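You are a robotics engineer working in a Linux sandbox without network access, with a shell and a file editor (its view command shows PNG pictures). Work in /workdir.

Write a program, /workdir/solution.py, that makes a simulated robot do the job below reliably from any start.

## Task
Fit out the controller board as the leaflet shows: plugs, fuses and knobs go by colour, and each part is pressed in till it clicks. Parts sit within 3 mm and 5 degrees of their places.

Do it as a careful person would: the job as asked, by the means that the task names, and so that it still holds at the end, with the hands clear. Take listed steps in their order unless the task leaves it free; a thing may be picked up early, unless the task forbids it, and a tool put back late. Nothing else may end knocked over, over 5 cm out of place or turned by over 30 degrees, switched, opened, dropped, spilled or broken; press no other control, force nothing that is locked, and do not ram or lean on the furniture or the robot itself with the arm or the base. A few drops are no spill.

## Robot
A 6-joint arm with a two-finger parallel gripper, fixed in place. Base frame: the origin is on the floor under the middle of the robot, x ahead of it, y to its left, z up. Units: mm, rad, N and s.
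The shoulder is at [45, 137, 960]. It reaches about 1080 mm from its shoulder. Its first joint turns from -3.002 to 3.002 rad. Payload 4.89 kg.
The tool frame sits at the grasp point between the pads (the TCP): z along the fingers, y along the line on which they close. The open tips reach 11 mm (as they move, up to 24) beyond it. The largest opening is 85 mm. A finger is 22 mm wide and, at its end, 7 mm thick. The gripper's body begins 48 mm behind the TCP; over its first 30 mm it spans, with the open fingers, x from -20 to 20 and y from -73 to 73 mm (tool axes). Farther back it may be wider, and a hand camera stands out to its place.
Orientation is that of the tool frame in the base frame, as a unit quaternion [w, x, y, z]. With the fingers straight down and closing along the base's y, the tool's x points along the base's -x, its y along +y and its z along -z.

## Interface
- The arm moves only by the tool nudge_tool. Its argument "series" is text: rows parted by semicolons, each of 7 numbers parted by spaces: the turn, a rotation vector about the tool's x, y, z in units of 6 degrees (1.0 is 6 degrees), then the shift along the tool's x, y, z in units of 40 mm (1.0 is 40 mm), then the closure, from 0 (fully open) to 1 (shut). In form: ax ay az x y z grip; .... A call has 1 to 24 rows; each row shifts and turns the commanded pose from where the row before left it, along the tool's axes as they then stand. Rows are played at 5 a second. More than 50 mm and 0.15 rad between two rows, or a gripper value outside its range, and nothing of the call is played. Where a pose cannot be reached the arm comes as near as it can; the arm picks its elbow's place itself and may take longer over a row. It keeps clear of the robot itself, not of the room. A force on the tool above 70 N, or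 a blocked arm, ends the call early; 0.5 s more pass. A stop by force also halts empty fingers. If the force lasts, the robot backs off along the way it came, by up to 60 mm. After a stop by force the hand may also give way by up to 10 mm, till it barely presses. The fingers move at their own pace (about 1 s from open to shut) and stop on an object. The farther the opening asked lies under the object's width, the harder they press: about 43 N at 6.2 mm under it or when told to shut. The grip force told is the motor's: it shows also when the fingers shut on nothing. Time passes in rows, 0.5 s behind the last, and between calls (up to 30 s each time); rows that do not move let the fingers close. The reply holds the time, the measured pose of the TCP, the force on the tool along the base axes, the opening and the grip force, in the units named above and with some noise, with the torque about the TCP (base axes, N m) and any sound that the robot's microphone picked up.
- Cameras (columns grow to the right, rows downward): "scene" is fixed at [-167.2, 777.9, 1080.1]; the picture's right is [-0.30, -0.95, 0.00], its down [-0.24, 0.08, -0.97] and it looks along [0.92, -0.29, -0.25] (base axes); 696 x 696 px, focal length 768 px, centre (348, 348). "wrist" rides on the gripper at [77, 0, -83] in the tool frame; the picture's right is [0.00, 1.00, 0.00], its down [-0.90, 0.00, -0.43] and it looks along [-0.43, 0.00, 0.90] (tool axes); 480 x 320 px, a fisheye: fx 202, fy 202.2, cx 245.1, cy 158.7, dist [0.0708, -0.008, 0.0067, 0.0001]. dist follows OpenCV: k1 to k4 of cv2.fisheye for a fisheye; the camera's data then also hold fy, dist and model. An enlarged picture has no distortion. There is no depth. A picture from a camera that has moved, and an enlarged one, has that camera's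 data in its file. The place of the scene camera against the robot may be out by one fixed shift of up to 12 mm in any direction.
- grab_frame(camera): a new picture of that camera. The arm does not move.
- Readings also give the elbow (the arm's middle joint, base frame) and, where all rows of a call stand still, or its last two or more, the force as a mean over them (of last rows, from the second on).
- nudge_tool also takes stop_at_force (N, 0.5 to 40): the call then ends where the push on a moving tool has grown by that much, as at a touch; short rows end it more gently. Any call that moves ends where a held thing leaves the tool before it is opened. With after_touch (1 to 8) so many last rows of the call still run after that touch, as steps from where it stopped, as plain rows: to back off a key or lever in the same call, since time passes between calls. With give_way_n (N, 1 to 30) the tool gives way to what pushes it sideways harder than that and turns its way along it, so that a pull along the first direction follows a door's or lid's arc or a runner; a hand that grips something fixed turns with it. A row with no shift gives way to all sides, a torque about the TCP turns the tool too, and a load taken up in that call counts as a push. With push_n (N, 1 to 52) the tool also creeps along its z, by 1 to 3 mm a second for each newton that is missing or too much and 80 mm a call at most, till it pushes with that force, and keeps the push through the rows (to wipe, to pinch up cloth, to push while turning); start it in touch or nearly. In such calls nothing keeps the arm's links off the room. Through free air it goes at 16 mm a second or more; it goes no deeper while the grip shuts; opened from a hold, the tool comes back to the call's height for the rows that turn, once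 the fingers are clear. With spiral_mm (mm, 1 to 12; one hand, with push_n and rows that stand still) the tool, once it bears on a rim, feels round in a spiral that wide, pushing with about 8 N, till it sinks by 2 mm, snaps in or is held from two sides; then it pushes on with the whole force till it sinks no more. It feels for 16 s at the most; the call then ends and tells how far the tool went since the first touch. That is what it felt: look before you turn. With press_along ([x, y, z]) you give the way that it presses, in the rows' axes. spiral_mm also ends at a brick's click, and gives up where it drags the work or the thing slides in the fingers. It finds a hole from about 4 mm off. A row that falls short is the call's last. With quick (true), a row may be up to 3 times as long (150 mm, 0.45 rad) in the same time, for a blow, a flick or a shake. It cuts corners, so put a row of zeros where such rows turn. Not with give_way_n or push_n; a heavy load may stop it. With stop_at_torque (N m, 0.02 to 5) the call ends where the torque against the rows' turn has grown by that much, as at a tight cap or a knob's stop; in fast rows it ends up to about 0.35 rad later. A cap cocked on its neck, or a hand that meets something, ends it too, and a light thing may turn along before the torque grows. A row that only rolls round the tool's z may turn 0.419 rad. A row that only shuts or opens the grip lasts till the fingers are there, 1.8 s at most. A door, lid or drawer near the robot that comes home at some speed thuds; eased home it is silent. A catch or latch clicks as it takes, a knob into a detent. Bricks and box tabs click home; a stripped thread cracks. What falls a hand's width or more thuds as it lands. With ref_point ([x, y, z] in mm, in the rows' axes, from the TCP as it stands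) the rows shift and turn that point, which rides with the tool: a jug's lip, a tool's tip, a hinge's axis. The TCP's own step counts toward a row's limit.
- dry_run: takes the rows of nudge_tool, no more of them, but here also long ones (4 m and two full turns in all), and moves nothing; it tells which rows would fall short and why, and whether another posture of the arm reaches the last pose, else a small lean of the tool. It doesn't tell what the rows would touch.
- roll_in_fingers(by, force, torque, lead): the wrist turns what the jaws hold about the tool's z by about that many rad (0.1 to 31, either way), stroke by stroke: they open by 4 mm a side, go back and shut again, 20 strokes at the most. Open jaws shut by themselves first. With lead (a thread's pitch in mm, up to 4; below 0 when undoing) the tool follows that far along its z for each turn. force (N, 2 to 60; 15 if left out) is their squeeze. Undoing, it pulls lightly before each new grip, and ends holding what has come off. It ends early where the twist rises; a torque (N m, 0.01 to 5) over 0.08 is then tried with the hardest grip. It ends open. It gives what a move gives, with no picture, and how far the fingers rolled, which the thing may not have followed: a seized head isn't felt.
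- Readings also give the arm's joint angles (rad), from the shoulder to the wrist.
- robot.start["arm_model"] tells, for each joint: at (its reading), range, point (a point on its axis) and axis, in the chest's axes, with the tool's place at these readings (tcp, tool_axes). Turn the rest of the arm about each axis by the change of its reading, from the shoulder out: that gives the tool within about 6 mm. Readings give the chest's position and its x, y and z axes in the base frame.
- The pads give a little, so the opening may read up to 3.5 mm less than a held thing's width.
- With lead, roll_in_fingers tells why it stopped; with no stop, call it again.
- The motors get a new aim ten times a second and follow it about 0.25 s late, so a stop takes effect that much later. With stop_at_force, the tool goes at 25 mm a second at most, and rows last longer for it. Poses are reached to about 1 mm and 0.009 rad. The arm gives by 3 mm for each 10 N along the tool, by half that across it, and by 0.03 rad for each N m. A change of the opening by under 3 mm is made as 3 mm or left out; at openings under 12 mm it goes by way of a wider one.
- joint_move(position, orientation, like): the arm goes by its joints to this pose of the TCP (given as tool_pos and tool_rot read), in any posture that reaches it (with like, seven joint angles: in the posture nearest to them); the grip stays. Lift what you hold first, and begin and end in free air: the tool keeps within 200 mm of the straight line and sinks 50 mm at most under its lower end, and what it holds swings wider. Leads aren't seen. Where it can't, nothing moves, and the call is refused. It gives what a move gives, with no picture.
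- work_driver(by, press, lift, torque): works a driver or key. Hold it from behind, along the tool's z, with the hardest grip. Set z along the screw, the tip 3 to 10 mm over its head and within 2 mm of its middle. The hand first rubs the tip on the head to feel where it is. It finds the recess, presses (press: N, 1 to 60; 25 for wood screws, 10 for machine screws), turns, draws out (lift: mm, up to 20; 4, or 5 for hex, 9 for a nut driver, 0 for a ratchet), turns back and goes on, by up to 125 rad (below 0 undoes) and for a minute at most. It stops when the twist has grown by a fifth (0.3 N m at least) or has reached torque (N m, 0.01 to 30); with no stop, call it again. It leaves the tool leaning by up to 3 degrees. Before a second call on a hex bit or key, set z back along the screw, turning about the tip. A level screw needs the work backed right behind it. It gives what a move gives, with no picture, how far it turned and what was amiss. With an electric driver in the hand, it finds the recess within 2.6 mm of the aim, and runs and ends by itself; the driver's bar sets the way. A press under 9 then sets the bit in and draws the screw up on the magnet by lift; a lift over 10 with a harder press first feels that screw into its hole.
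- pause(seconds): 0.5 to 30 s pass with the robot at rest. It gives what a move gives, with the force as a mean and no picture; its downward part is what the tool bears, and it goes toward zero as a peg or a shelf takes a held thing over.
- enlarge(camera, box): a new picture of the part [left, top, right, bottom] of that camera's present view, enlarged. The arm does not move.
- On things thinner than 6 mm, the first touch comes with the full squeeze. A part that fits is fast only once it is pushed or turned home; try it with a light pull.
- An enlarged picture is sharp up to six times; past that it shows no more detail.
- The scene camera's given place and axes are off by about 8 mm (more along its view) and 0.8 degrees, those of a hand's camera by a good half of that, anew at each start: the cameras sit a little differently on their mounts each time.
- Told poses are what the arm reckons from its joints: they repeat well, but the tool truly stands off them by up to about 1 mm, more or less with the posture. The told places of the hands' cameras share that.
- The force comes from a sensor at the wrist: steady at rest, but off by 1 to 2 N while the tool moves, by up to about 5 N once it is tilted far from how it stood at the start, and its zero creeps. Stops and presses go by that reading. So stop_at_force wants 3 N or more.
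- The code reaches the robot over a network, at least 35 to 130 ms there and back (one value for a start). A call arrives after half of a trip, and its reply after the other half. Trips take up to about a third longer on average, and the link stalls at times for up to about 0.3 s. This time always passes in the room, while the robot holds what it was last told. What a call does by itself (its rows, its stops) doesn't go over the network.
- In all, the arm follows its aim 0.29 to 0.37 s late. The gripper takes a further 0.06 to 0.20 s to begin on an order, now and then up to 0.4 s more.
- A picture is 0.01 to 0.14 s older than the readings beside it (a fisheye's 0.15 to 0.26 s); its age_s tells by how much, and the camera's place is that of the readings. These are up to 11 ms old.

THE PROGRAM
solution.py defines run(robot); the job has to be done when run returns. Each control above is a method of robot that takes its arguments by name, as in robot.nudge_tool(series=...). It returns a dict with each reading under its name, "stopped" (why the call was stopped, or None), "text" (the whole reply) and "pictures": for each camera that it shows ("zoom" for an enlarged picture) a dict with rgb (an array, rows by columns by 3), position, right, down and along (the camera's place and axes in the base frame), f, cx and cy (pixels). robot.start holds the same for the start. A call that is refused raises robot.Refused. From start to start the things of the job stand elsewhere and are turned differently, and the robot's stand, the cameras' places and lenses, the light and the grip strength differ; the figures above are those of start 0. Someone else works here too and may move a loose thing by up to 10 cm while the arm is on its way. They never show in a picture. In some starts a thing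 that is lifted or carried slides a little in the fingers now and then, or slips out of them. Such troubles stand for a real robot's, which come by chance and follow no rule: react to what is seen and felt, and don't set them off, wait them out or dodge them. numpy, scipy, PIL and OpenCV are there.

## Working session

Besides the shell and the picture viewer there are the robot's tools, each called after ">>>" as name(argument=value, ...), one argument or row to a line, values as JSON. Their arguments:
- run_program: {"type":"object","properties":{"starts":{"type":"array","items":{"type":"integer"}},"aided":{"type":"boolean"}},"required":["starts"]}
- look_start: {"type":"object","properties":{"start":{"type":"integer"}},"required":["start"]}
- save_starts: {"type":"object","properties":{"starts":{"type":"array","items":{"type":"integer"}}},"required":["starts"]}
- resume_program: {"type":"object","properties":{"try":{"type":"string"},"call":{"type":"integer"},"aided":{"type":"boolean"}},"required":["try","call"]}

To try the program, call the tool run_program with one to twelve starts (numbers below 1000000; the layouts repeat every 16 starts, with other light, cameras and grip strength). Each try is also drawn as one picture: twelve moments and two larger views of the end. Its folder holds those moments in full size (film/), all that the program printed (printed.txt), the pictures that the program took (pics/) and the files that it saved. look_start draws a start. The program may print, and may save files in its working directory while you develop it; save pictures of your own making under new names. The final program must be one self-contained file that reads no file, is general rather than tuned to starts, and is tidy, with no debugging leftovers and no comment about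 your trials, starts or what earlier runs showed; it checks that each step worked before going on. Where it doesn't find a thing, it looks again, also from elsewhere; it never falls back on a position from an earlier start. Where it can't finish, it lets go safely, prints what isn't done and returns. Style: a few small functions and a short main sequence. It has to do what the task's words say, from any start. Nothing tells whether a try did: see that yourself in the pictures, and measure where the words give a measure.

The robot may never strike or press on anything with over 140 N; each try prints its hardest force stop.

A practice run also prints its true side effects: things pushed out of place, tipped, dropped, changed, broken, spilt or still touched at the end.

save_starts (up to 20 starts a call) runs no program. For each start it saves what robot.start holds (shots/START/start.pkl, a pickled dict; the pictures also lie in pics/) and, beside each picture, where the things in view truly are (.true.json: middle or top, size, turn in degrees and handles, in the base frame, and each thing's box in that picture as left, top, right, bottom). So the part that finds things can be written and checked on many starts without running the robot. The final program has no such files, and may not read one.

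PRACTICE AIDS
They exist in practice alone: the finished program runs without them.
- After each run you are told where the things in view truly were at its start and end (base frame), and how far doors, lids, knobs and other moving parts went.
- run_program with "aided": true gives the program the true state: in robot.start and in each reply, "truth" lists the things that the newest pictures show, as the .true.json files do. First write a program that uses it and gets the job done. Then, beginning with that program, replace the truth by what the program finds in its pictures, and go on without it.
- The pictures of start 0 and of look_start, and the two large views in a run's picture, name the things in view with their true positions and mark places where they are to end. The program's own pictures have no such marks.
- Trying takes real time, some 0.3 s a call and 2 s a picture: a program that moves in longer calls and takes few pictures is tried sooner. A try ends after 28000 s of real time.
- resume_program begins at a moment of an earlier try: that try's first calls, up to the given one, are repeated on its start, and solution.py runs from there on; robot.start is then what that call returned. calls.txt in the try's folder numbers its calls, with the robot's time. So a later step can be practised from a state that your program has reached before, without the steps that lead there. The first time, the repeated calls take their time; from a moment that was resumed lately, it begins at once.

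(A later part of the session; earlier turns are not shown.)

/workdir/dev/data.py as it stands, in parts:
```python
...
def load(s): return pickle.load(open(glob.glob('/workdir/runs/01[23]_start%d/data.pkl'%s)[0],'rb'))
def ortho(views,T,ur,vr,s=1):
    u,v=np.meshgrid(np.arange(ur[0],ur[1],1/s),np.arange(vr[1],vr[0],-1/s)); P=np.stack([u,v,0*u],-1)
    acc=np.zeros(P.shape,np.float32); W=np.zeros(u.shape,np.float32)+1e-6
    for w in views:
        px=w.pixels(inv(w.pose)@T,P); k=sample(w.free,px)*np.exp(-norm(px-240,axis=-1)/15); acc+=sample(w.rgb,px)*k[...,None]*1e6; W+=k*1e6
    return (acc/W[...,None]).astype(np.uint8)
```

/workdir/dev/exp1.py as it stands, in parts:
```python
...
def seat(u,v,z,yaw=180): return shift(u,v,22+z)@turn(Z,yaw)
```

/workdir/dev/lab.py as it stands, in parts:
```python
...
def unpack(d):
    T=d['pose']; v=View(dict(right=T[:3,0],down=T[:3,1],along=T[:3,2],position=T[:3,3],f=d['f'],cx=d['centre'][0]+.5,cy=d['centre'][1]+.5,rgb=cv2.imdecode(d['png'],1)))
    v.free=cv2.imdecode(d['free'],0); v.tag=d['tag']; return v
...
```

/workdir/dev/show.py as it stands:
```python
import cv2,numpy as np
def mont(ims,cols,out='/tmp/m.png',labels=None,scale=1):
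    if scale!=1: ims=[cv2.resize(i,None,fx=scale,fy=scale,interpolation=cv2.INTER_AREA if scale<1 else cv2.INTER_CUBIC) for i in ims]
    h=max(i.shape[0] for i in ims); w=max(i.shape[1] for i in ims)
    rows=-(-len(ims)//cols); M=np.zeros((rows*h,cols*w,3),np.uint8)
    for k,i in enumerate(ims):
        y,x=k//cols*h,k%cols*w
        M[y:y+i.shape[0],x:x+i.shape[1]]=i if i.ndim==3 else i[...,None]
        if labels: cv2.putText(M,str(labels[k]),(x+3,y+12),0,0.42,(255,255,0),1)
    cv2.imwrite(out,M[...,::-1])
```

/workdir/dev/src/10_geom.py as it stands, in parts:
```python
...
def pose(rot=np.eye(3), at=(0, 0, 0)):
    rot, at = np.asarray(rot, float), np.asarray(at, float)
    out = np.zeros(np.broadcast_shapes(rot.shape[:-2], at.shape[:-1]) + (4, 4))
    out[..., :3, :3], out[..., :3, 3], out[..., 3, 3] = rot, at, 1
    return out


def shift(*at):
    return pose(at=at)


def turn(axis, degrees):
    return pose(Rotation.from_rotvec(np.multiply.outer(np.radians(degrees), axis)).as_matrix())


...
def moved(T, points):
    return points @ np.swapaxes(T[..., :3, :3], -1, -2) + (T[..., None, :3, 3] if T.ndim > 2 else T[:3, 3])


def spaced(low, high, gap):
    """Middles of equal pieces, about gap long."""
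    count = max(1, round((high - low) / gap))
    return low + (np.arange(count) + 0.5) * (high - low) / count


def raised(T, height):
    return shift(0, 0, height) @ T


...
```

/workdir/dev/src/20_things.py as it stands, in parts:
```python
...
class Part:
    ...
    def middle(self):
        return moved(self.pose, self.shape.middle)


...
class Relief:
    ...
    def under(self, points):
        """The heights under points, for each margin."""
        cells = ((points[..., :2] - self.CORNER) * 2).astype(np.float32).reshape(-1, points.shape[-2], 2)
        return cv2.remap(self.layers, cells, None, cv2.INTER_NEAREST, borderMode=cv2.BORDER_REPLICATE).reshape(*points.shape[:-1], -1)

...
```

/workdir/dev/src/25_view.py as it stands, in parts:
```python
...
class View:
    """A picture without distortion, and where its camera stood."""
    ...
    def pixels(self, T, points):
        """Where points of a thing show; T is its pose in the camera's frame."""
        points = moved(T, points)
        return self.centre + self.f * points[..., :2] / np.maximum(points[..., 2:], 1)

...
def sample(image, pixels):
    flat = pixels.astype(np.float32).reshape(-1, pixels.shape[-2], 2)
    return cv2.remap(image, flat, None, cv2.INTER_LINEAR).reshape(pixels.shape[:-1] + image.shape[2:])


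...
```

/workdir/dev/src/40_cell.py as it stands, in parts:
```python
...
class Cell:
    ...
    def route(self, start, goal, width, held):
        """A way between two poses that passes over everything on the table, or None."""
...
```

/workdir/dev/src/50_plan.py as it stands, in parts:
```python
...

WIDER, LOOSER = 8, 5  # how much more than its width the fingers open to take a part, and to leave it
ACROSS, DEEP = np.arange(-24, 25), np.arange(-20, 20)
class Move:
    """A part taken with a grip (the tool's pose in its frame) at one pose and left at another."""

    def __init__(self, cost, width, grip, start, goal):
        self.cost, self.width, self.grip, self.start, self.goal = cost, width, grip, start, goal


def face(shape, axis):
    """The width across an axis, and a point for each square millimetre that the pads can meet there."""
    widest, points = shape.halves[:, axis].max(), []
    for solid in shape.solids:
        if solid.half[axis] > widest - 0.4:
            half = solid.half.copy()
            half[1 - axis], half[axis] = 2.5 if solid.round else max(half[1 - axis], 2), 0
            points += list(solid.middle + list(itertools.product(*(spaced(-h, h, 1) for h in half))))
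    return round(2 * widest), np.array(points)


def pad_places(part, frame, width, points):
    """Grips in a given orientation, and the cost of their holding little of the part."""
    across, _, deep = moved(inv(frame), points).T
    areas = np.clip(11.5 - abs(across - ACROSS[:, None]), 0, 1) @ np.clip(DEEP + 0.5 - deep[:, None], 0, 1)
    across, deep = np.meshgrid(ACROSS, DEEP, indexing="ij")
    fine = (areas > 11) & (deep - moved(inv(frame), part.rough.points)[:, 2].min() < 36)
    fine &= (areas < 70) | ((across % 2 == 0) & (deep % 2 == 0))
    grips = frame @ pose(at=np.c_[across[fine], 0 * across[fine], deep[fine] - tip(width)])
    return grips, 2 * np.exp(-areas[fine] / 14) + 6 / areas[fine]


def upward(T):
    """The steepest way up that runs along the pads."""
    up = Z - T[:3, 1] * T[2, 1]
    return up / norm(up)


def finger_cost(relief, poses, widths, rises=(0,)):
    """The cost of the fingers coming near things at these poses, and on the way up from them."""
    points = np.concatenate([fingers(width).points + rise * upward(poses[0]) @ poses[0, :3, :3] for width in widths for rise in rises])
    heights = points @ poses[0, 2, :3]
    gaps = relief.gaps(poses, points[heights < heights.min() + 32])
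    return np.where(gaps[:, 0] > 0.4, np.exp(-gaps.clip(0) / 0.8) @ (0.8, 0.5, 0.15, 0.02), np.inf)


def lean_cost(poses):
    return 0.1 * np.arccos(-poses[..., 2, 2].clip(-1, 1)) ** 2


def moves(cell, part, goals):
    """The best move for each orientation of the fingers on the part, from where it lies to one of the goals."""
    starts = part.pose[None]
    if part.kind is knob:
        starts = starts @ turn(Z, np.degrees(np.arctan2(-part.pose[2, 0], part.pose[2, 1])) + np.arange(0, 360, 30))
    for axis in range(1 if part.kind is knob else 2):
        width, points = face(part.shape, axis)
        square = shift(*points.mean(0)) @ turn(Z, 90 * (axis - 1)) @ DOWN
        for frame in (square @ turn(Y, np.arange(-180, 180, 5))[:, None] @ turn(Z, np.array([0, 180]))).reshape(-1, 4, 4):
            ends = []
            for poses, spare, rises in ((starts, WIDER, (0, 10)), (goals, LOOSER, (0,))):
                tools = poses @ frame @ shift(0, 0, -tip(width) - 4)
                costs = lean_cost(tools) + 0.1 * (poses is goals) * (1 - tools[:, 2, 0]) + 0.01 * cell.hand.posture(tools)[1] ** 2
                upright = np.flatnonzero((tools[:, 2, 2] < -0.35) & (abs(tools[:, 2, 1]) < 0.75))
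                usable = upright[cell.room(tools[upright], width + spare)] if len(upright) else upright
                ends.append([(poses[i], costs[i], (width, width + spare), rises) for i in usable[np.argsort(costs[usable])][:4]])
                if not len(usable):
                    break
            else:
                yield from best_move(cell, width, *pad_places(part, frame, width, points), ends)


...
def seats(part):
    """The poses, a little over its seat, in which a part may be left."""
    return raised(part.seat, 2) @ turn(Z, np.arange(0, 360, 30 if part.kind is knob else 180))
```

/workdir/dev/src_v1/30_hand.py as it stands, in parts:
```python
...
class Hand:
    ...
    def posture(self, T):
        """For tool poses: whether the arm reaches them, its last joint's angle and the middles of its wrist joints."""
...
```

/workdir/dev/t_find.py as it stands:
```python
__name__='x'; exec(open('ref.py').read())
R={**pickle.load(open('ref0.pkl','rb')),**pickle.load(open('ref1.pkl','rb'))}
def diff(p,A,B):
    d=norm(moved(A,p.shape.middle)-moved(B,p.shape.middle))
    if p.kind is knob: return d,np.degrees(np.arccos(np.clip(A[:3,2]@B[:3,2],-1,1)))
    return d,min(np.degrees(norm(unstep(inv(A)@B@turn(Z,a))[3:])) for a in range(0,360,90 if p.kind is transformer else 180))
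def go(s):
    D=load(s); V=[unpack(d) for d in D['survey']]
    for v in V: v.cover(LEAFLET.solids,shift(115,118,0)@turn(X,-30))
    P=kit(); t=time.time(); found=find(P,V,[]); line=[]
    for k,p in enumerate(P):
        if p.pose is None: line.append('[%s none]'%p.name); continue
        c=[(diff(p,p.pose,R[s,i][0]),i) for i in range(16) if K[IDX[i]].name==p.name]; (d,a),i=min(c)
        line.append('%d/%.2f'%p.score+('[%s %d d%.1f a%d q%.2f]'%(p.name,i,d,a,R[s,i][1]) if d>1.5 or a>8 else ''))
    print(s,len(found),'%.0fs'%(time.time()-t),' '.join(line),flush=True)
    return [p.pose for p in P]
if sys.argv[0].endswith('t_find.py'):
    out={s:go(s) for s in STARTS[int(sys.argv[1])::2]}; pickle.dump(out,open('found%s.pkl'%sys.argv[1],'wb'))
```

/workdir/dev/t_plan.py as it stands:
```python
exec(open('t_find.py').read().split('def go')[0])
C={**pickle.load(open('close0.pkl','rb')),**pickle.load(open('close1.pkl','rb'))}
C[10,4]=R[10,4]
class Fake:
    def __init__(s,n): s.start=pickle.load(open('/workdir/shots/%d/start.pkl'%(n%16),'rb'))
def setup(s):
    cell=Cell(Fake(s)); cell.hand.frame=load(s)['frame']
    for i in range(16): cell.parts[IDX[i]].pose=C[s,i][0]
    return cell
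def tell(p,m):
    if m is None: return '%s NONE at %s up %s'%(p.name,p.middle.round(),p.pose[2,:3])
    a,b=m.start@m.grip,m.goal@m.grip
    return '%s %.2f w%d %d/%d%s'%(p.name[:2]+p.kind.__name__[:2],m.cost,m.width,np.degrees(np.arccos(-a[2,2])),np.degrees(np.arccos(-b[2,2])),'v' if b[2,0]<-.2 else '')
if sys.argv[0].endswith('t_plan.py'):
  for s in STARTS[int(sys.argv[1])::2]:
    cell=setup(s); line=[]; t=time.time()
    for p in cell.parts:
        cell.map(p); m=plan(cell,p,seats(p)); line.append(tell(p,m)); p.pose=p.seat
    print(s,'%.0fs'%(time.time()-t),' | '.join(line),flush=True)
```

```bash
cd /workdir/dev; export OMP_NUM_THREADS=1 OPENBLAS_NUM_THREADS=1; python3 - <<'E'
p='src/50_plan.py'; s=open(p).read()
a=s.index('def moves(')
s=s[:a]+'''def moves(cell, part, start, goals, stride):
    """The best move for each orientation of the fingers on the part, from a pose to one of the goals."""
    starts = start[None]
    if part.kind is knob:
        starts = start @ turn(Z, np.degrees(np.arctan2(-start[2, 0], start[2, 1])) + np.arange(0, 360, 30))
    for axis in range(1 if part.kind is knob else 2):
        width, points = face(part.shape, axis)
        square = shift(*points.mean(0)) @ turn(Z, 90 * (axis - 1)) @ DOWN
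        frames = (square @ turn(Y, np.arange(-180, 180, stride))[:, None] @ turn(Z, np.array([0, 180]))).reshape(-1, 4, 4)
        takes, leaves = (posture_cost(cell, poses @ frames[:, None] @ shift(0, 0, -tip(width) - 4), width) for poses in (starts, goals))
        leaves += 0.15 * (1 - (goals @ frames[:, None])[..., 2, 0])  # the camera sees the socket best from above
        for frame, take, leave in zip(frames, takes, leaves):
            if np.isfinite(take.min() + leave.min()):
                grips, costs = pad_places(part, frame, width, points)
                grips, costs, first = add_fingers(cell, grips, costs, starts, take, (width, width + WIDER), (0, 10))
                grips, costs, second = add_fingers(cell, grips, costs, goals, leave, (width, width + LOOSER), (0,))
                if len(grips):
                    best = costs.argmin()
                    yield Move(costs[best], width, grips[best], first(grips[best]), second(grips[best]))
'''
s=s[:s.index('def lean_cost')]+'''def posture_cost(cell, poses, width):
    """The cost of leaning and rolling the tool; infinite where arm or hand have no room."""
    usable = (poses[..., 2, 2] < -0.35) & (abs(poses[..., 2, 1]) < 0.75)
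    if usable.any():
        usable[usable] = cell.room(poses[usable], width + WIDER)
    return np.where(usable, 0.1 * np.arccos(-poses[..., 2, 2].clip(-1, 1)) ** 2 + 0.01 * cell.hand.posture(poses)[1] ** 2, np.inf)


def moves(cell, part, start, goals, stride):
    """The best move for each orientation of the fingers on the part, from a pose to one of the goals."""
    starts = start[None]
    if part.kind is knob:
        starts = start @ turn(Z, np.degrees(np.arctan2(-start[2, 0], start[2, 1])) + np.arange(0, 360, 30))
    for axis in range(1 if part.kind is knob else 2):
        width, points = face(part.shape, axis)
        square = shift(*points.mean(0)) @ turn(Z, 90 * (axis - 1)) @ DOWN
        frames = (square @ turn(Y, np.arange(-180, 180, stride))[:, None] @ turn(Z, np.array([0, 180]))).reshape(-1, 4, 4)
        takes, leaves = (posture_cost(cell, poses @ frames[:, None] @ shift(0, 0, -tip(width) - 4), width) for poses in (starts, goals))
        leaves += 0.15 * (1 - (goals @ frames[:, None])[..., 2, 0])  # the camera sees a socket best from above
        for frame, take, leave in zip(frames, takes, leaves):
            if np.isfinite(take.min() + leave.min()):
                grips, costs = pad_places(part, frame, width, points)
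                take = finger_costs(cell, starts, take, grips, (width, width + WIDER), (0, 10))
                fine = np.isfinite(take.min(0))
                leave = finger_costs(cell, goals, leave, grips[fine], (width, width + LOOSER), (0,))
                costs = (costs + take.min(0))[fine] + leave.min(0)
                if np.isfinite(costs).any():
                    best = costs.argmin()
                    yield Move(costs[best], part, width, grips[fine][best], starts[take[:, fine][:, best].argmin()], goals[leave[:, best].argmin()])


def finger_costs(cell, poses, costs, grips, widths, rises):
    """A table of costs, by the part's pose and by grip. Only the four cheapest poses are gone into."""
    table = np.full((len(poses), len(grips)), np.inf)
    for i in np.argsort(costs)[:4]:
        if np.isfinite(costs[i]) and len(grips):
            table[i] = costs[i] + finger_cost(cell.relief, poses[i] @ grips, widths, rises)
    return table


def plan(cell, part, start, goal, stride=5):
    """The best move of a part to a goal that the arm can make, or None."""
    goals = raised(goal, 2) @ turn(Z, np.arange(0, 360, 30 if part.kind is knob else 180))
    for move in sorted(moves(cell, part, start, goals, stride), key=lambda move: move.cost)[:20]:
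        ends = np.array([move.start, move.goal]) @ move.grip
        if cell.room(ends, move.width + WIDER).all() and cell.route(*ends, move.width, move.held) is not None:
            return move
    return None


def free_spots(cell, near):
    """Two level places with room round them."""
    grid = np.stack(np.meshgrid(np.arange(-330, 301, 2.0), np.arange(-196, 91, 2.0), 0), -1)[:, :, 0]
    grid[..., 2] = cell.relief.under(grid)[..., 1]
    level = (cv2.morphologyEx(grid[..., 2], cv2.MORPH_GRADIENT, np.ones((3, 3))) < 0.5) & (grid[..., 2] < MAT + 1)
    room = 2 * cv2.distanceTransform(np.pad(level, 1).astype(np.uint8), cv2.DIST_L2, 3)[1:-1, 1:-1]
    grid, worth = grid.reshape(-1, 3), np.minimum(room, 44).ravel()
    worth -= (norm(grid - near, axis=1) + norm(grid - (0, -100, 0), axis=1)) / 60
    first = grid[worth.argmax()]
    return first, grid[np.where(norm(grid - first, axis=1) > 100, worth, -np.inf).argmax()]


def rests(cell, part):
    """Poses in which a part can be laid aside."""
    lies = {fuse: [turn(X, 90)], card: [turn(X, 90)], knob: [np.eye(4), turn(X, 90)], transformer: [np.eye(4), turn(X, 90)]}
    lies = lies.get(part.kind, [turn(X, 90), np.eye(4), turn(X, 90) @ turn(Z, 90)])
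    for spot, lie, yaw in itertools.product(free_spots(cell, part.middle), lies, (0, -60, 60, -120, 120, 180)):
        T = turn(Z, yaw) @ lie @ shift(*-part.shape.middle)
        yield shift(*spot - moved(T, part.rough.points)[:, 2].min() * Z) @ T


def next_move(cell, part):
    """The move to a part's seat; or, where that is awkward, to a place from which it is easier; or None."""
    fair = 1.9 if part.kind is fuse else 1.0
    cell.map(part)
    best = plan(cell, part, part.pose, part.seat)
    cost = best.cost if best else 20
    for rest in itertools.takewhile(lambda _: cost > fair, rests(cell, part)):
        first = plan(cell, part, part.pose, rest, 15)
        if first and first.cost < cost:
            second = plan(cell, part, rest, part.seat)
            both = max(first.cost, second.cost if second else 10) + 0.2
            if both < cost:
                best, cost = first, both
    return best
'''
s=s.replace('''    def __init__(self, cost, width, grip, start, goal):
        self.cost, self.width, self.grip, self.start, self.goal = cost, width, grip, start, goal
''','''    def __init__(self, cost, part, width, grip, start, goal):
        self.cost, self.part, self.width, self.grip, self.start, self.goal = cost, part, width, grip, start, goal

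    @property
    def held(self):
        return moved(inv(self.grip), self.part.rough.points)

    @property
    def fits(self):
        return norm(self.goal[:3, 3] - self.part.seat[:3, 3]) < 5
''')
open(p,'w').write(s)
p='t_plan.py'; s=open(p).read()
s=s.replace('''cell.map(p); m=plan(cell,p,seats(p)); line.append(tell(p,m)); p.pose=p.seat''','''t0=time.time(); m=next_move(cell,p); txt=tell(p,m)
        for k in range(2):
            if m and not m.fits: old=p.pose; p.pose=raised(m.goal,-2); m=next_move(cell,p); txt+=' (top %s)->%s '%(old[:2,2].round(1),p.middle[:2].round())+tell(p,m)+' %.0fs'%(time.time()-t0)
        if '->' in txt or not m or m.cost>1: line.append(txt)
        p.pose=p.seat''')
open(p,'w').write(s)
E
(python3 t_plan.py 0 > /tmp/c0.txt 2>&1 &  python3 t_plan.py 1 > /tmp/c1.txt 2>&1; wait); cat /tmp/c0.txt /tmp/c1.txt
```

```text
16 17s grpl 0.32 w16 22/30 (top [0.6 0.8])->[ -50. -150.] grpl 0.58 w16 54/35v 1s | orpl 0.49 w24 14/14v (top [ 0.3 -1. ])->[ -46. -150.] orpl 0.41 w24 44/45 1s | whre 0.23 w22 14/15 (top [-0.6  0.8])->[ -66. -150.] whre 0.68 w22 39/50 1s | puca 0.36 w42 0/0 (top [1.  0.1])->[  40. -150.] puca 0.56 w42 24/65 1s | puca 0.30 w42 0/0 (top [0.7 0.8])->[220. -48.] puca 0.53 w42 24/65 1s | red fuse NONE at [-182. -111.    3.] up [-0.03  1.    0.04] | blfu 1.83 w19 40/50 | yefu 0.69 w19 1/0 (top [0.3 1. ])->[-214. -150.] yefu 1.51 w19 44/45 1s
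2 14s orpl 0.24 w24 15/15 (top [0.8 0.6])->[ -38. -150.] orpl 0.42 w24 44/45 1s | puca 0.62 w42 18/0 (top [-1.   0.1])->[  80. -150.] puca 0.53 w42 24/65 1s | blfu 1.48 w19 1/0 (top [ 0.9 -0.4])->[ -62. -150.] blfu 1.57 w19 39/50 1s | yefu 0.82 w19 0/0 (top [0.2 1. ])->[-120. -150.] yefu 1.57 w19 39/50 1s
4 15s puca 0.46 w42 0/0 (top [-0.  1.])->[  58. -150.] puca 0.56 w42 24/65 1s | puca 0.45 w42 0/0 (top [-0.6  0.8])->[ -10. -150.] puca 0.53 w42 24/65 1s | refu 1.63 w19 54/35v
6 13s green plug NONE at [-341.  160.    7.] up [-0.01  1.   -0.02] | orpl 0.25 w24 35/30 (top [-1.   0.1])->[ -42. -150.] orpl 0.51 w24 59/30v 1s | grpl 0.26 w31 14/30 (top [0.3 0.9])->[ -26. -150.] grpl 0.41 w31 44/45 0s | whre 0.20 w22 15/14 (top [0.3 0.9])->[ -44. -150.] whre 0.69 w22 64/24v 1s | puca 0.31 w42 0/0 (top [0. 1.])->[250. -38.] puca 0.53 w42 24/65 1s | blfu 0.70 w19 0/0 (top [-0.9  0.5])->[ -74. -150.] blfu 1.61 w19 59/30v 1s | yefu 0.85 w19 0/0 (top [ 0.8 -0.6])->[-122. -150.] yefu 1.61 w19 59/30v 1s
8 13s grpl 0.27 w16 15/15 (top [-0.3  0.9])->[ -32. -150.] grpl 0.42 w16 44/45 1s | whre 0.26 w22 17/0 (top [0.3 1. ])->[ -72. -150.] whre 0.65 w22 29/59 0s | blfu 1.57 w19 56/45v | yefu 1.62 w19 40/50
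10 13s orpl 0.24 w24 12/15 (top [-0.7  0.7])->[ -34. -150.] orpl 0.41 w24 44/45 1s | grpl 0.24 w31 24/30 (top [0.8 0.6])->[ -26. -150.] grpl 0.40 w31 44/45 1s | refu 1.64 w19 54/35v | blfu 1.59 w19 44/45
12 12s refu 1.64 w19 51/40v | yefu 1.66 w19 39/50
14 13s grpl 0.23 w16 16/15 (top [-1.   0.1])->[ -46. -150.] grpl 0.51 w16 59/30v 1s | refu 1.78 w19 60/30v | blfu 0.61 w19 1/0 (top [-0. -1.])->[ -64. -150.] blfu 1.61 w19 59/30v 1s | yefu 0.85 w19 0/0 (top [1.  0.3])->[ -82. -150.] yefu 1.61 w19 59/30v 1s
33 16s grpl 2.04 w16 45/44 (top [1. 0.])->[ -44. -150.] grpl 0.52 w16 49/40v 2s | puca 0.30 w42 0/0 (top [0.6 0.8])->[162. -20.] puca 0.56 w42 24/65 1s | red fuse NONE at [-186. -118.    3.] up [0.03 1.   0.01] | blfu 1.30 w19 1/0 (top [ 1.  -0.1])->[ -64. -150.] blfu 1.62 w19 59/30v 1s | yefu 1.78 w19 45/45v
3 17s refu 0.61 w19 18/0 (top [ 0.3 -0.9])->[ -52. -150.] refu 1.51 w19 44/45 1s | blue fuse NONE at [-183.  -49.    9.] up [0.01 1.   0.04] | yefu 1.56 w19 2/0 (top [-1.  -0.3])->[ -80. -150.] yefu 1.50 w19 44/45 1s
5 13s grpl 0.27 w16 14/15 (top [-0.5  0.9])->[ -54. -150.] grpl 0.58 w16 54/35v 1s | grpl 0.26 w31 4/30 (top [-0.2  0.9])->[ -54. -150.] grpl 0.40 w31 44/45 1s | whre 0.24 w22 8/15 (top [-0.3  0.9])->[ -60. -150.] whre 0.80 w22 54/35v 1s | purple card NONE at [152.  82.  15.] up [0.19 0.98 0.02] | red fuse NONE at [-243.  -53.    9.] up [0. 1. 0.] | blfu 1.72 w19 45/45v | yefu 0.68 w19 20/0 (top [-0.9  0.3])->[-162. -150.] yefu 1.51 w19 44/45 0s
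23 18s whre 0.84 w22 15/14 (top [ 0.3 -0.9])->[  84. -148.] whre 0.71 w22 54/35v 3s | puca 1.01 w42 30/29 (top [ 1.  -0.2])->[  70. -150.] puca 0.55 w42 24/65 3s | puca 1.71 w42 46/45 | refu 1.43 w19 60/30v | blfu 0.73 w19 0/0 (top [0.2 1. ])->[ -66. -150.] blfu 1.50 w19 44/45 1s | yefu 1.78 w19 41/50
9 12s green plug NONE at [-370.  156.    6.] up [-0.01  1.   -0.01] | orange plug NONE at [-266.  113.   10.] up [-0.25  0.97 -0.01] | blpl 0.26 w24 15/15 (top [0.7 0.7])->[ -30. -150.] blpl 0.41 w24 44/45 1s | whre 0.24 w22 14/15 (top [-0.3  0.9])->[ -58. -150.] whre 0.43 w22 45/45 0s | refu 1.82 w19 37/55v | blue fuse NONE at [-177. -114.    3.] up [ 0.    1.   -0.02] | yefu 0.92 w19 14/15 (top [0.6 0.8])->[ -88. -150.] yefu 1.51 w19 44/45 0s
11 14s orpl 0.28 w24 15/15 (top [0.7 0.7])->[ -76. -152.] orpl 0.41 w24 44/45 1s | whre 0.22 w22 6/15 (top [-0.5  0.9])->[ -68. -150.] whre 0.42 w22 29/59 1s | puca 0.28 w42 0/0 (top [-0.4  0.9])->[162. -18.] puca 0.56 w42 24/65 1s | refu 1.79 w19 46/45 | blfu 1.65 w19 0/0 (top [-0.7  0.7])->[ -72. -150.] blfu 1.51 w19 44/45 1s | yefu 1.50 w19 49/40
13 15s grpl 0.27 w16 21/0 (top [-0.1 -1. ])->[ -58. -150.] grpl 0.51 w16 29/59 0s | puca 0.25 w42 0/0 (top [-1.   0.2])->[162. -18.] puca 0.52 w42 24/65 1s | red fuse NONE at [-252. -117.    3.] up [-0.01  1.   -0.01] | blfu 0.60 w19 1/0 (top [ 1. -0.])->[ -48. -150.] blfu 1.62 w19 34/55 1s | yefu 1.68 w19 56/35v
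15 15s grpl 0.25 w16 17/30 (top [0.6 0.8])->[ -44. -150.] grpl 0.57 w16 54/35v 0s | blue plug NONE at [-189.  147.    7.] up [-0.    1.    0.01] | refu 1.42 w19 43/45 | blfu 1.86 w19 36/55v | yefu 2.21 w19 0/0 (top [-0.2 -1. ])->[-208. -150.] yefu 1.51 w19 44/45 3s
```

```bash
cd /workdir/dev; export OMP_NUM_THREADS=1 OPENBLAS_NUM_THREADS=1; cat > v4.py <<'E'
exec(open('t_plan.py').read())
ims=[];lab=[]
for s,k in eval(sys.argv[1]):
    cell=setup(s); p=cell.parts[k]; D=load(s); m=p.middle
    cell.map()
    o=ortho([unpack(d) for d in D['survey']],shift(0,0,5),(m[0]-60,m[0]+60),(m[1]-60,m[1]+60),2)
    g=np.stack(np.meshgrid(np.arange(m[0]-60,m[0]+60,.5),np.arange(m[1]+60,m[1]-60,-.5),0),-1)[:,:,0]
    h=cell.relief.under(g)[...,0]; ims+=[o[:240,:240],cv2.applyColorMap(np.clip(h*8,0,255).astype(np.uint8),cv2.COLORMAP_TURBO)[:240,:240,::-1]]; lab+=[(s,p.name),'']
mont(ims,6,labels=lab)
E
python3 v4.py "[(16,10),(6,0),(33,10),(3,11),(5,9),(5,10),(9,0),(9,1),(9,11),(13,10),(15,2),(23,9)]"
```

```text
(no output)
```

View /tmp/m.png

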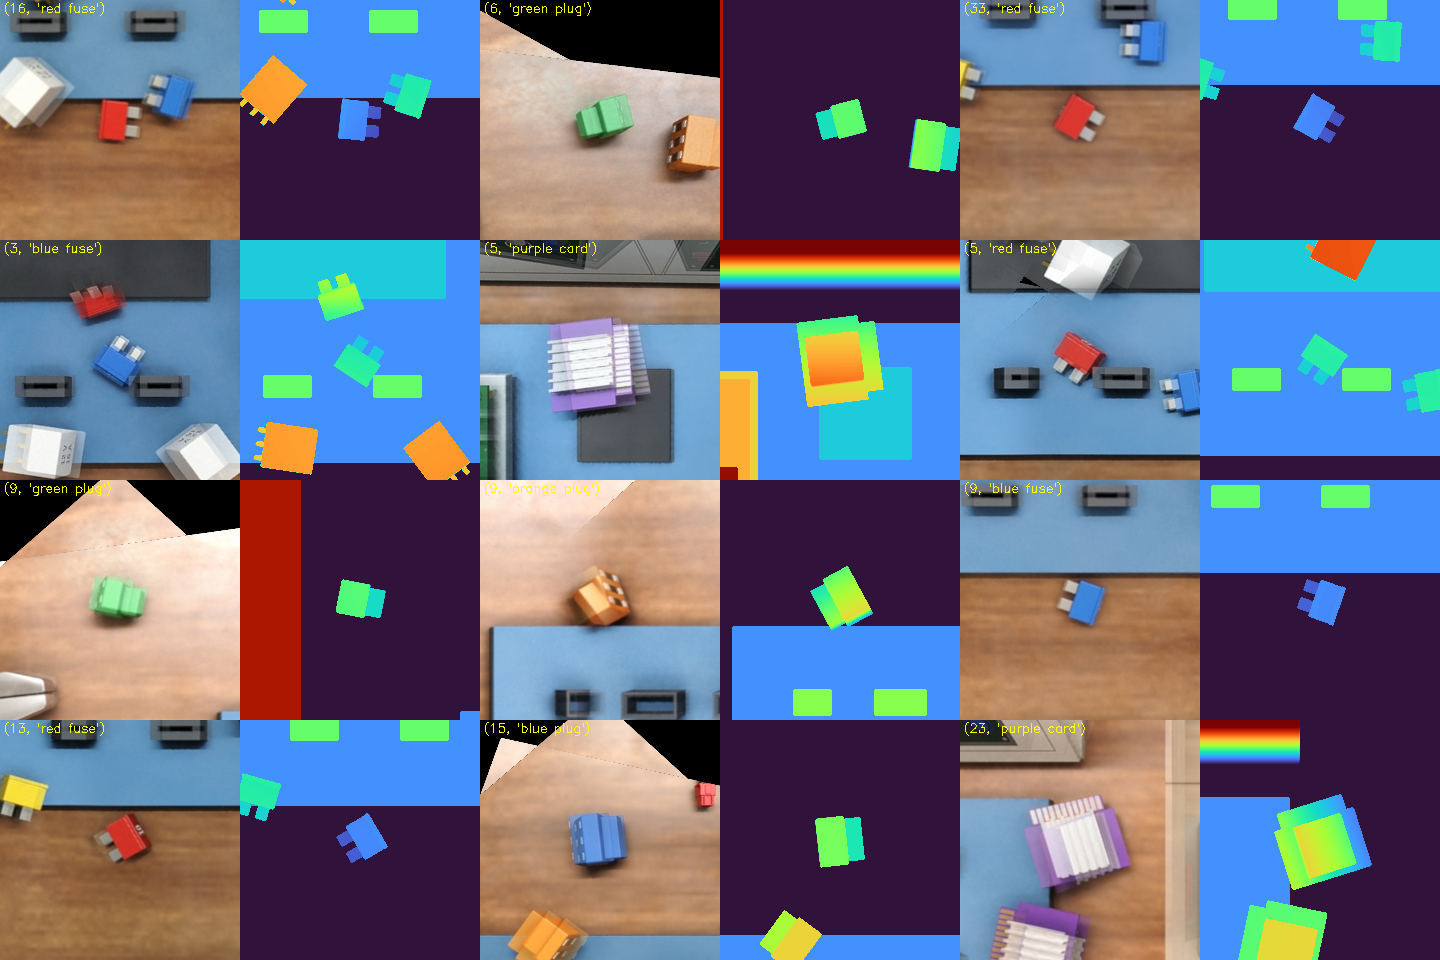

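```bash
cd /workdir/dev; export OMP_NUM_THREADS=1 OPENBLAS_NUM_THREADS=1; python3 - <<'E'
p='src/50_plan.py'; s=open(p).read()
a=s.index('def face('); b=s.index('def upward')
s=s[:a]+'''def face(shape, axis):
    """The width across an axis, and points on what the pads can meet there, with their weights."""
    lowest, rows = (shape.middles - shape.halves)[:, axis].min(), []
    for solid in shape.solids:
        if (solid.middle - solid.half)[axis] < lowest + 0.4:
            half = solid.half * (np.arange(3) != axis)
            if solid.round:
                half[:2] = np.minimum(half[:2], 2.5)
            points = solid.middle + list(itertools.product(*(spaced(-h, h, 1) for h in half)))
            points[:, axis] = shape.middle[axis]
            rows.append(np.c_[points, np.full(len(points), max(1, 4 / max(1, round(2 * np.sort(half)[1]))))])
    return round(shape.size[axis]), np.concatenate(rows)[:, :3], np.concatenate(rows)[:, 3]


def pad_places(part, frame, width, points, weights):
    """Grips in a given orientation, and the cost of their holding little of the part."""
    across, _, deep = moved(inv(frame), points).T
    areas = weights * np.clip((11 - abs(across - ACROSS[:, None])) / 1.2, 0, 1) @ np.clip((DEEP - deep[:, None]) / 1.2, 0, 1)
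    across, deep = np.meshgrid(ACROSS, DEEP, indexing="ij")
    fine = (areas > 8) & (deep - moved(inv(frame), part.rough.points)[:, 2].min() < 36)
    fine &= (areas < 70) | ((across % 2 == 0) & (deep % 2 == 0))
    grips = frame @ pose(at=np.c_[across[fine], 0 * across[fine], deep[fine] - tip(width)])
    return grips, 2 * np.exp(-areas[fine] / 10) + 5 / areas[fine]


'''+s[b:]
s=s.replace('''    for axis in range(1 if part.kind is knob else 2):
        width, points = face(part.shape, axis)
        square = shift(*points.mean(0)) @ turn(Z, 90 * (axis - 1)) @ DOWN
''','''    for axis in (0, 2) if part.kind is knob else (0, 1, 2):
        width, points, weights = face(part.shape, axis)
        square = shift(*points.mean(0)) @ (turn(Z, 90), np.eye(4), turn(X, 90))[axis] @ DOWN
''').replace("pad_places(part, frame, width, points)","pad_places(part, frame, width, points, weights)")
s=s.replace("costs = (costs + take.min(0))[fine] + leave.min(0)","costs = (costs + take.min(0))[fine] + leave.min(0) + 0.3 * (axis == 2)")
s=s.replace("WIDER, LOOSER = 8, 5","WIDER, LOOSER = 7, 5")
open(p,'w').write(s)
p='t_plan.py'; s=open(p).read()
s=s.replace("if '->' in txt or not m or m.cost>1: line.append(txt)","if not m or m0.cost>(2 if p.kind is fuse else 1) or m.cost>(2 if p.kind is fuse else 1) or abs(m0.grip[2,1])>.5: line.append(txt)").replace("txt=tell(p,m)\n","txt=tell(p,m); m0=m\n").replace("'v' if b[2,0]<-.2 else '')","('v' if b[2,0]<-.2 else '')+'xyz'[abs(m.grip[:3,1]).argmax()])")
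open(p,'w').write(s)
E
(python3 t_plan.py 0 > /tmp/c0.txt 2>&1 &  python3 t_plan.py 1 > /tmp/c1.txt 2>&1; wait); cat /tmp/c0.txt /tmp/c1.txt
```

```text
16 16s refu 1.64 w19 3/0z (top [-1.   0.1])->[-102. -150.] refu 1.45 w19 40/50vx 1s
2 15s puca 0.59 w38 3/15z (top [-1.   0.1])->[  80. -150.] puca 0.50 w42 24/65x 1s
4 17s 
6 16s grpl 0.76 w22 29/29vz (top [1.  0.3])->[ -48. -150.] grpl 0.49 w16 59/29vx 1s
8 14s 
10 14s 
12 14s 
14 16s 
33 14s grpl 0.65 w22 14/15vz (top [1. 0.])->[ -44. -150.] grpl 0.59 w16 49/39vx 1s | refu 1.07 w19 1/0z (top [-0.9  0.5])->[-114. -150.] refu 1.35 w19 59/29vx 1s
3 15s blfu 1.14 w19 2/0z (top [-0.5 -0.8])->[ -60. -150.] blfu 1.21 w19 40/50x 1s | yefu 1.50 w19 2/0z (top [-1.  -0.3])->[ -80. -150.] yefu 1.21 w19 40/50x 1s
5 14s puca 0.60 w38 4/15z (top [-1.  -0.1])->[162. -18.] puca 0.50 w42 24/65x 1s | refu 0.92 w19 0/0z (top [0.6 0.8])->[ -82. -150.] refu 1.22 w19 40/50x 1s
23 18s puca 0.68 w38 14/15vz (top [ 1.  -0.2])->[162. -36.] puca 0.53 w42 24/65x 1s | puca 0.76 w38 29/45z (top [ 0.3 -1. ])->[  60. -150.] puca 0.50 w42 24/65x 1s
9 12s green plug NONE at [-370.  156.    6.] up [-0.01  1.   -0.01] | orpl 0.64 w22 15/29z (top [0.9 0.5])->[ -42. -150.] orpl 0.57 w24 54/34vx 1s | blfu 1.17 w19 1/0z (top [ 0.9 -0.3])->[-102. -150.] blfu 1.38 w19 59/29vx 1s
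11 15s blfu 1.43 w19 0/0z (top [-0.7  0.7])->[ -72. -150.] blfu 1.21 w19 40/50x 1s
13 14s refu 1.03 w19 0/0z (top [0.9 0.5])->[-152. -150.] refu 1.44 w19 30/59x 1s
15 14s blpl 0.63 w22 15/15vz (top [-1.  -0.1])->[ -36. -150.] blpl 0.40 w24 45/45x 1s | yefu 0.89 w19 0/0z (top [-0.2 -1. ])->[-106. -150.] yefu 1.21 w19 40/50x 1s
```

```bash
cd /workdir/dev; export OMP_NUM_THREADS=1 OPENBLAS_NUM_THREADS=1; cat > v5.py <<'E'
exec(open('t_plan.py').read())
ims=[]
for s in (16,9):
    st=Fake(s).start; F=load(s)['frame']; v=View(st['pictures']['scene'],inv(F))
    V=[unpack(d) for d in load(s)['survey']]
    o=ortho(V,shift(0,0,0),(-700,400),(-250,450),.7); o2=ortho([v],shift(0,0,0),(-700,400),(-250,450),.7)
    u,w=np.meshgrid(np.arange(-700,400,1/.7),np.arange(450,-250,-1/.7)); o2=sample(v.rgb,v.pixels(inv(v.pose),np.stack([u,w,0*u],-1)))
    o=np.where(o.sum(2,keepdims=True)>0,o,o2).copy()
    for x in range(-700,400,100): cv2.line(o,(int((x+700)*.7),0),(int((x+700)*.7),500),(255,255,0) if x else (255,0,0),1)
    for y in range(-200,450,100): cv2.line(o,(0,int((450-y)*.7)),(800,int((450-y)*.7)),(255,255,0) if y else (255,0,0),1)
    ims.append(o)
mont(ims,2)
E
python3 v5.py; ls ../runs/00*/ | head -40
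```

```text
../runs/002_start1/:
pics

../runs/003_start0/:
calls.txt
film
film.png
pics
printed.txt
solution.py

../runs/004_start0/:
calls.txt
film
film.png
pics
printed.txt
solution.py

../runs/005_start0/:
calls.txt
film
film.png
pics
printed.txt
solution.py

../runs/006_start0/:
calls.txt
film
film.png
pics
printed.txt
shots.pkl
solution.py

../runs/007_start0/:
calls.txt
film
film.png
```

View /tmp/m.png

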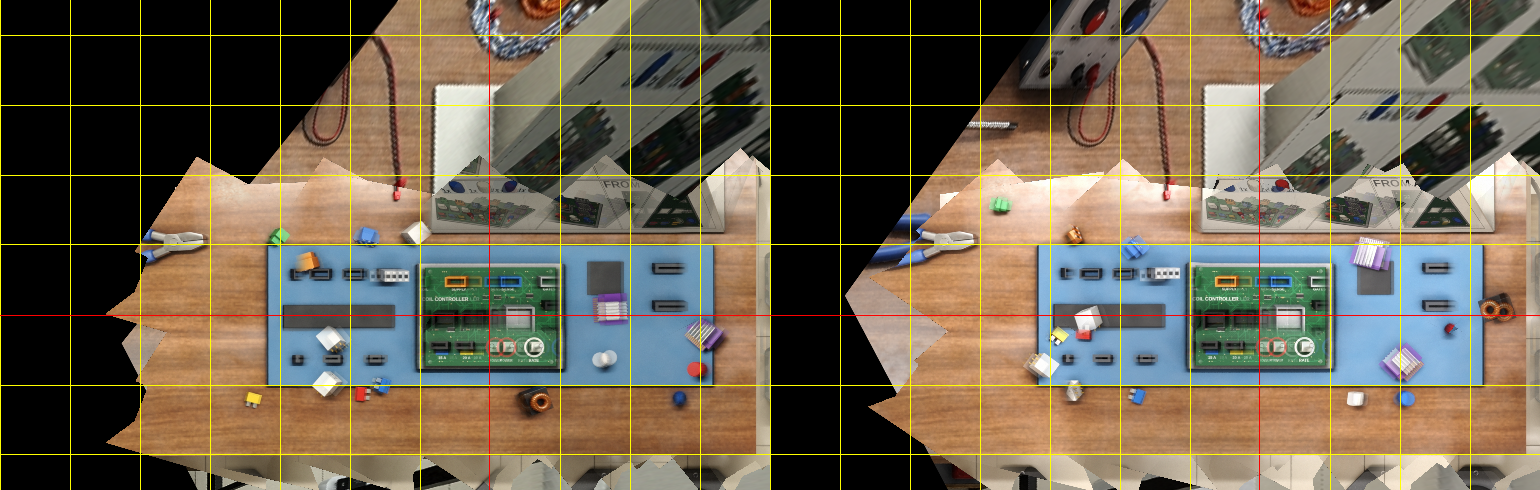

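```bash
cd /workdir/dev; python3 - <<'E'
import cv2
from show import mont
ims=[cv2.imread('/workdir/shots/%d/pics/000_scene.png'%s)[250:620,0:330,::-1] for s in range(16)]
import numpy as np
mont([ims[i] for i in (9,6,8,2,13,5,11,14)],4,labels=(9,6,8,2,13,5,11,14),scale=1.15)
E
ls /workdir/runs/013_start9/pics | head -3;  ls /workdir/runs/013_start9/pics | wc -l
```

```text
000_scene.json
000_scene.png
000_wrist.json
194
```

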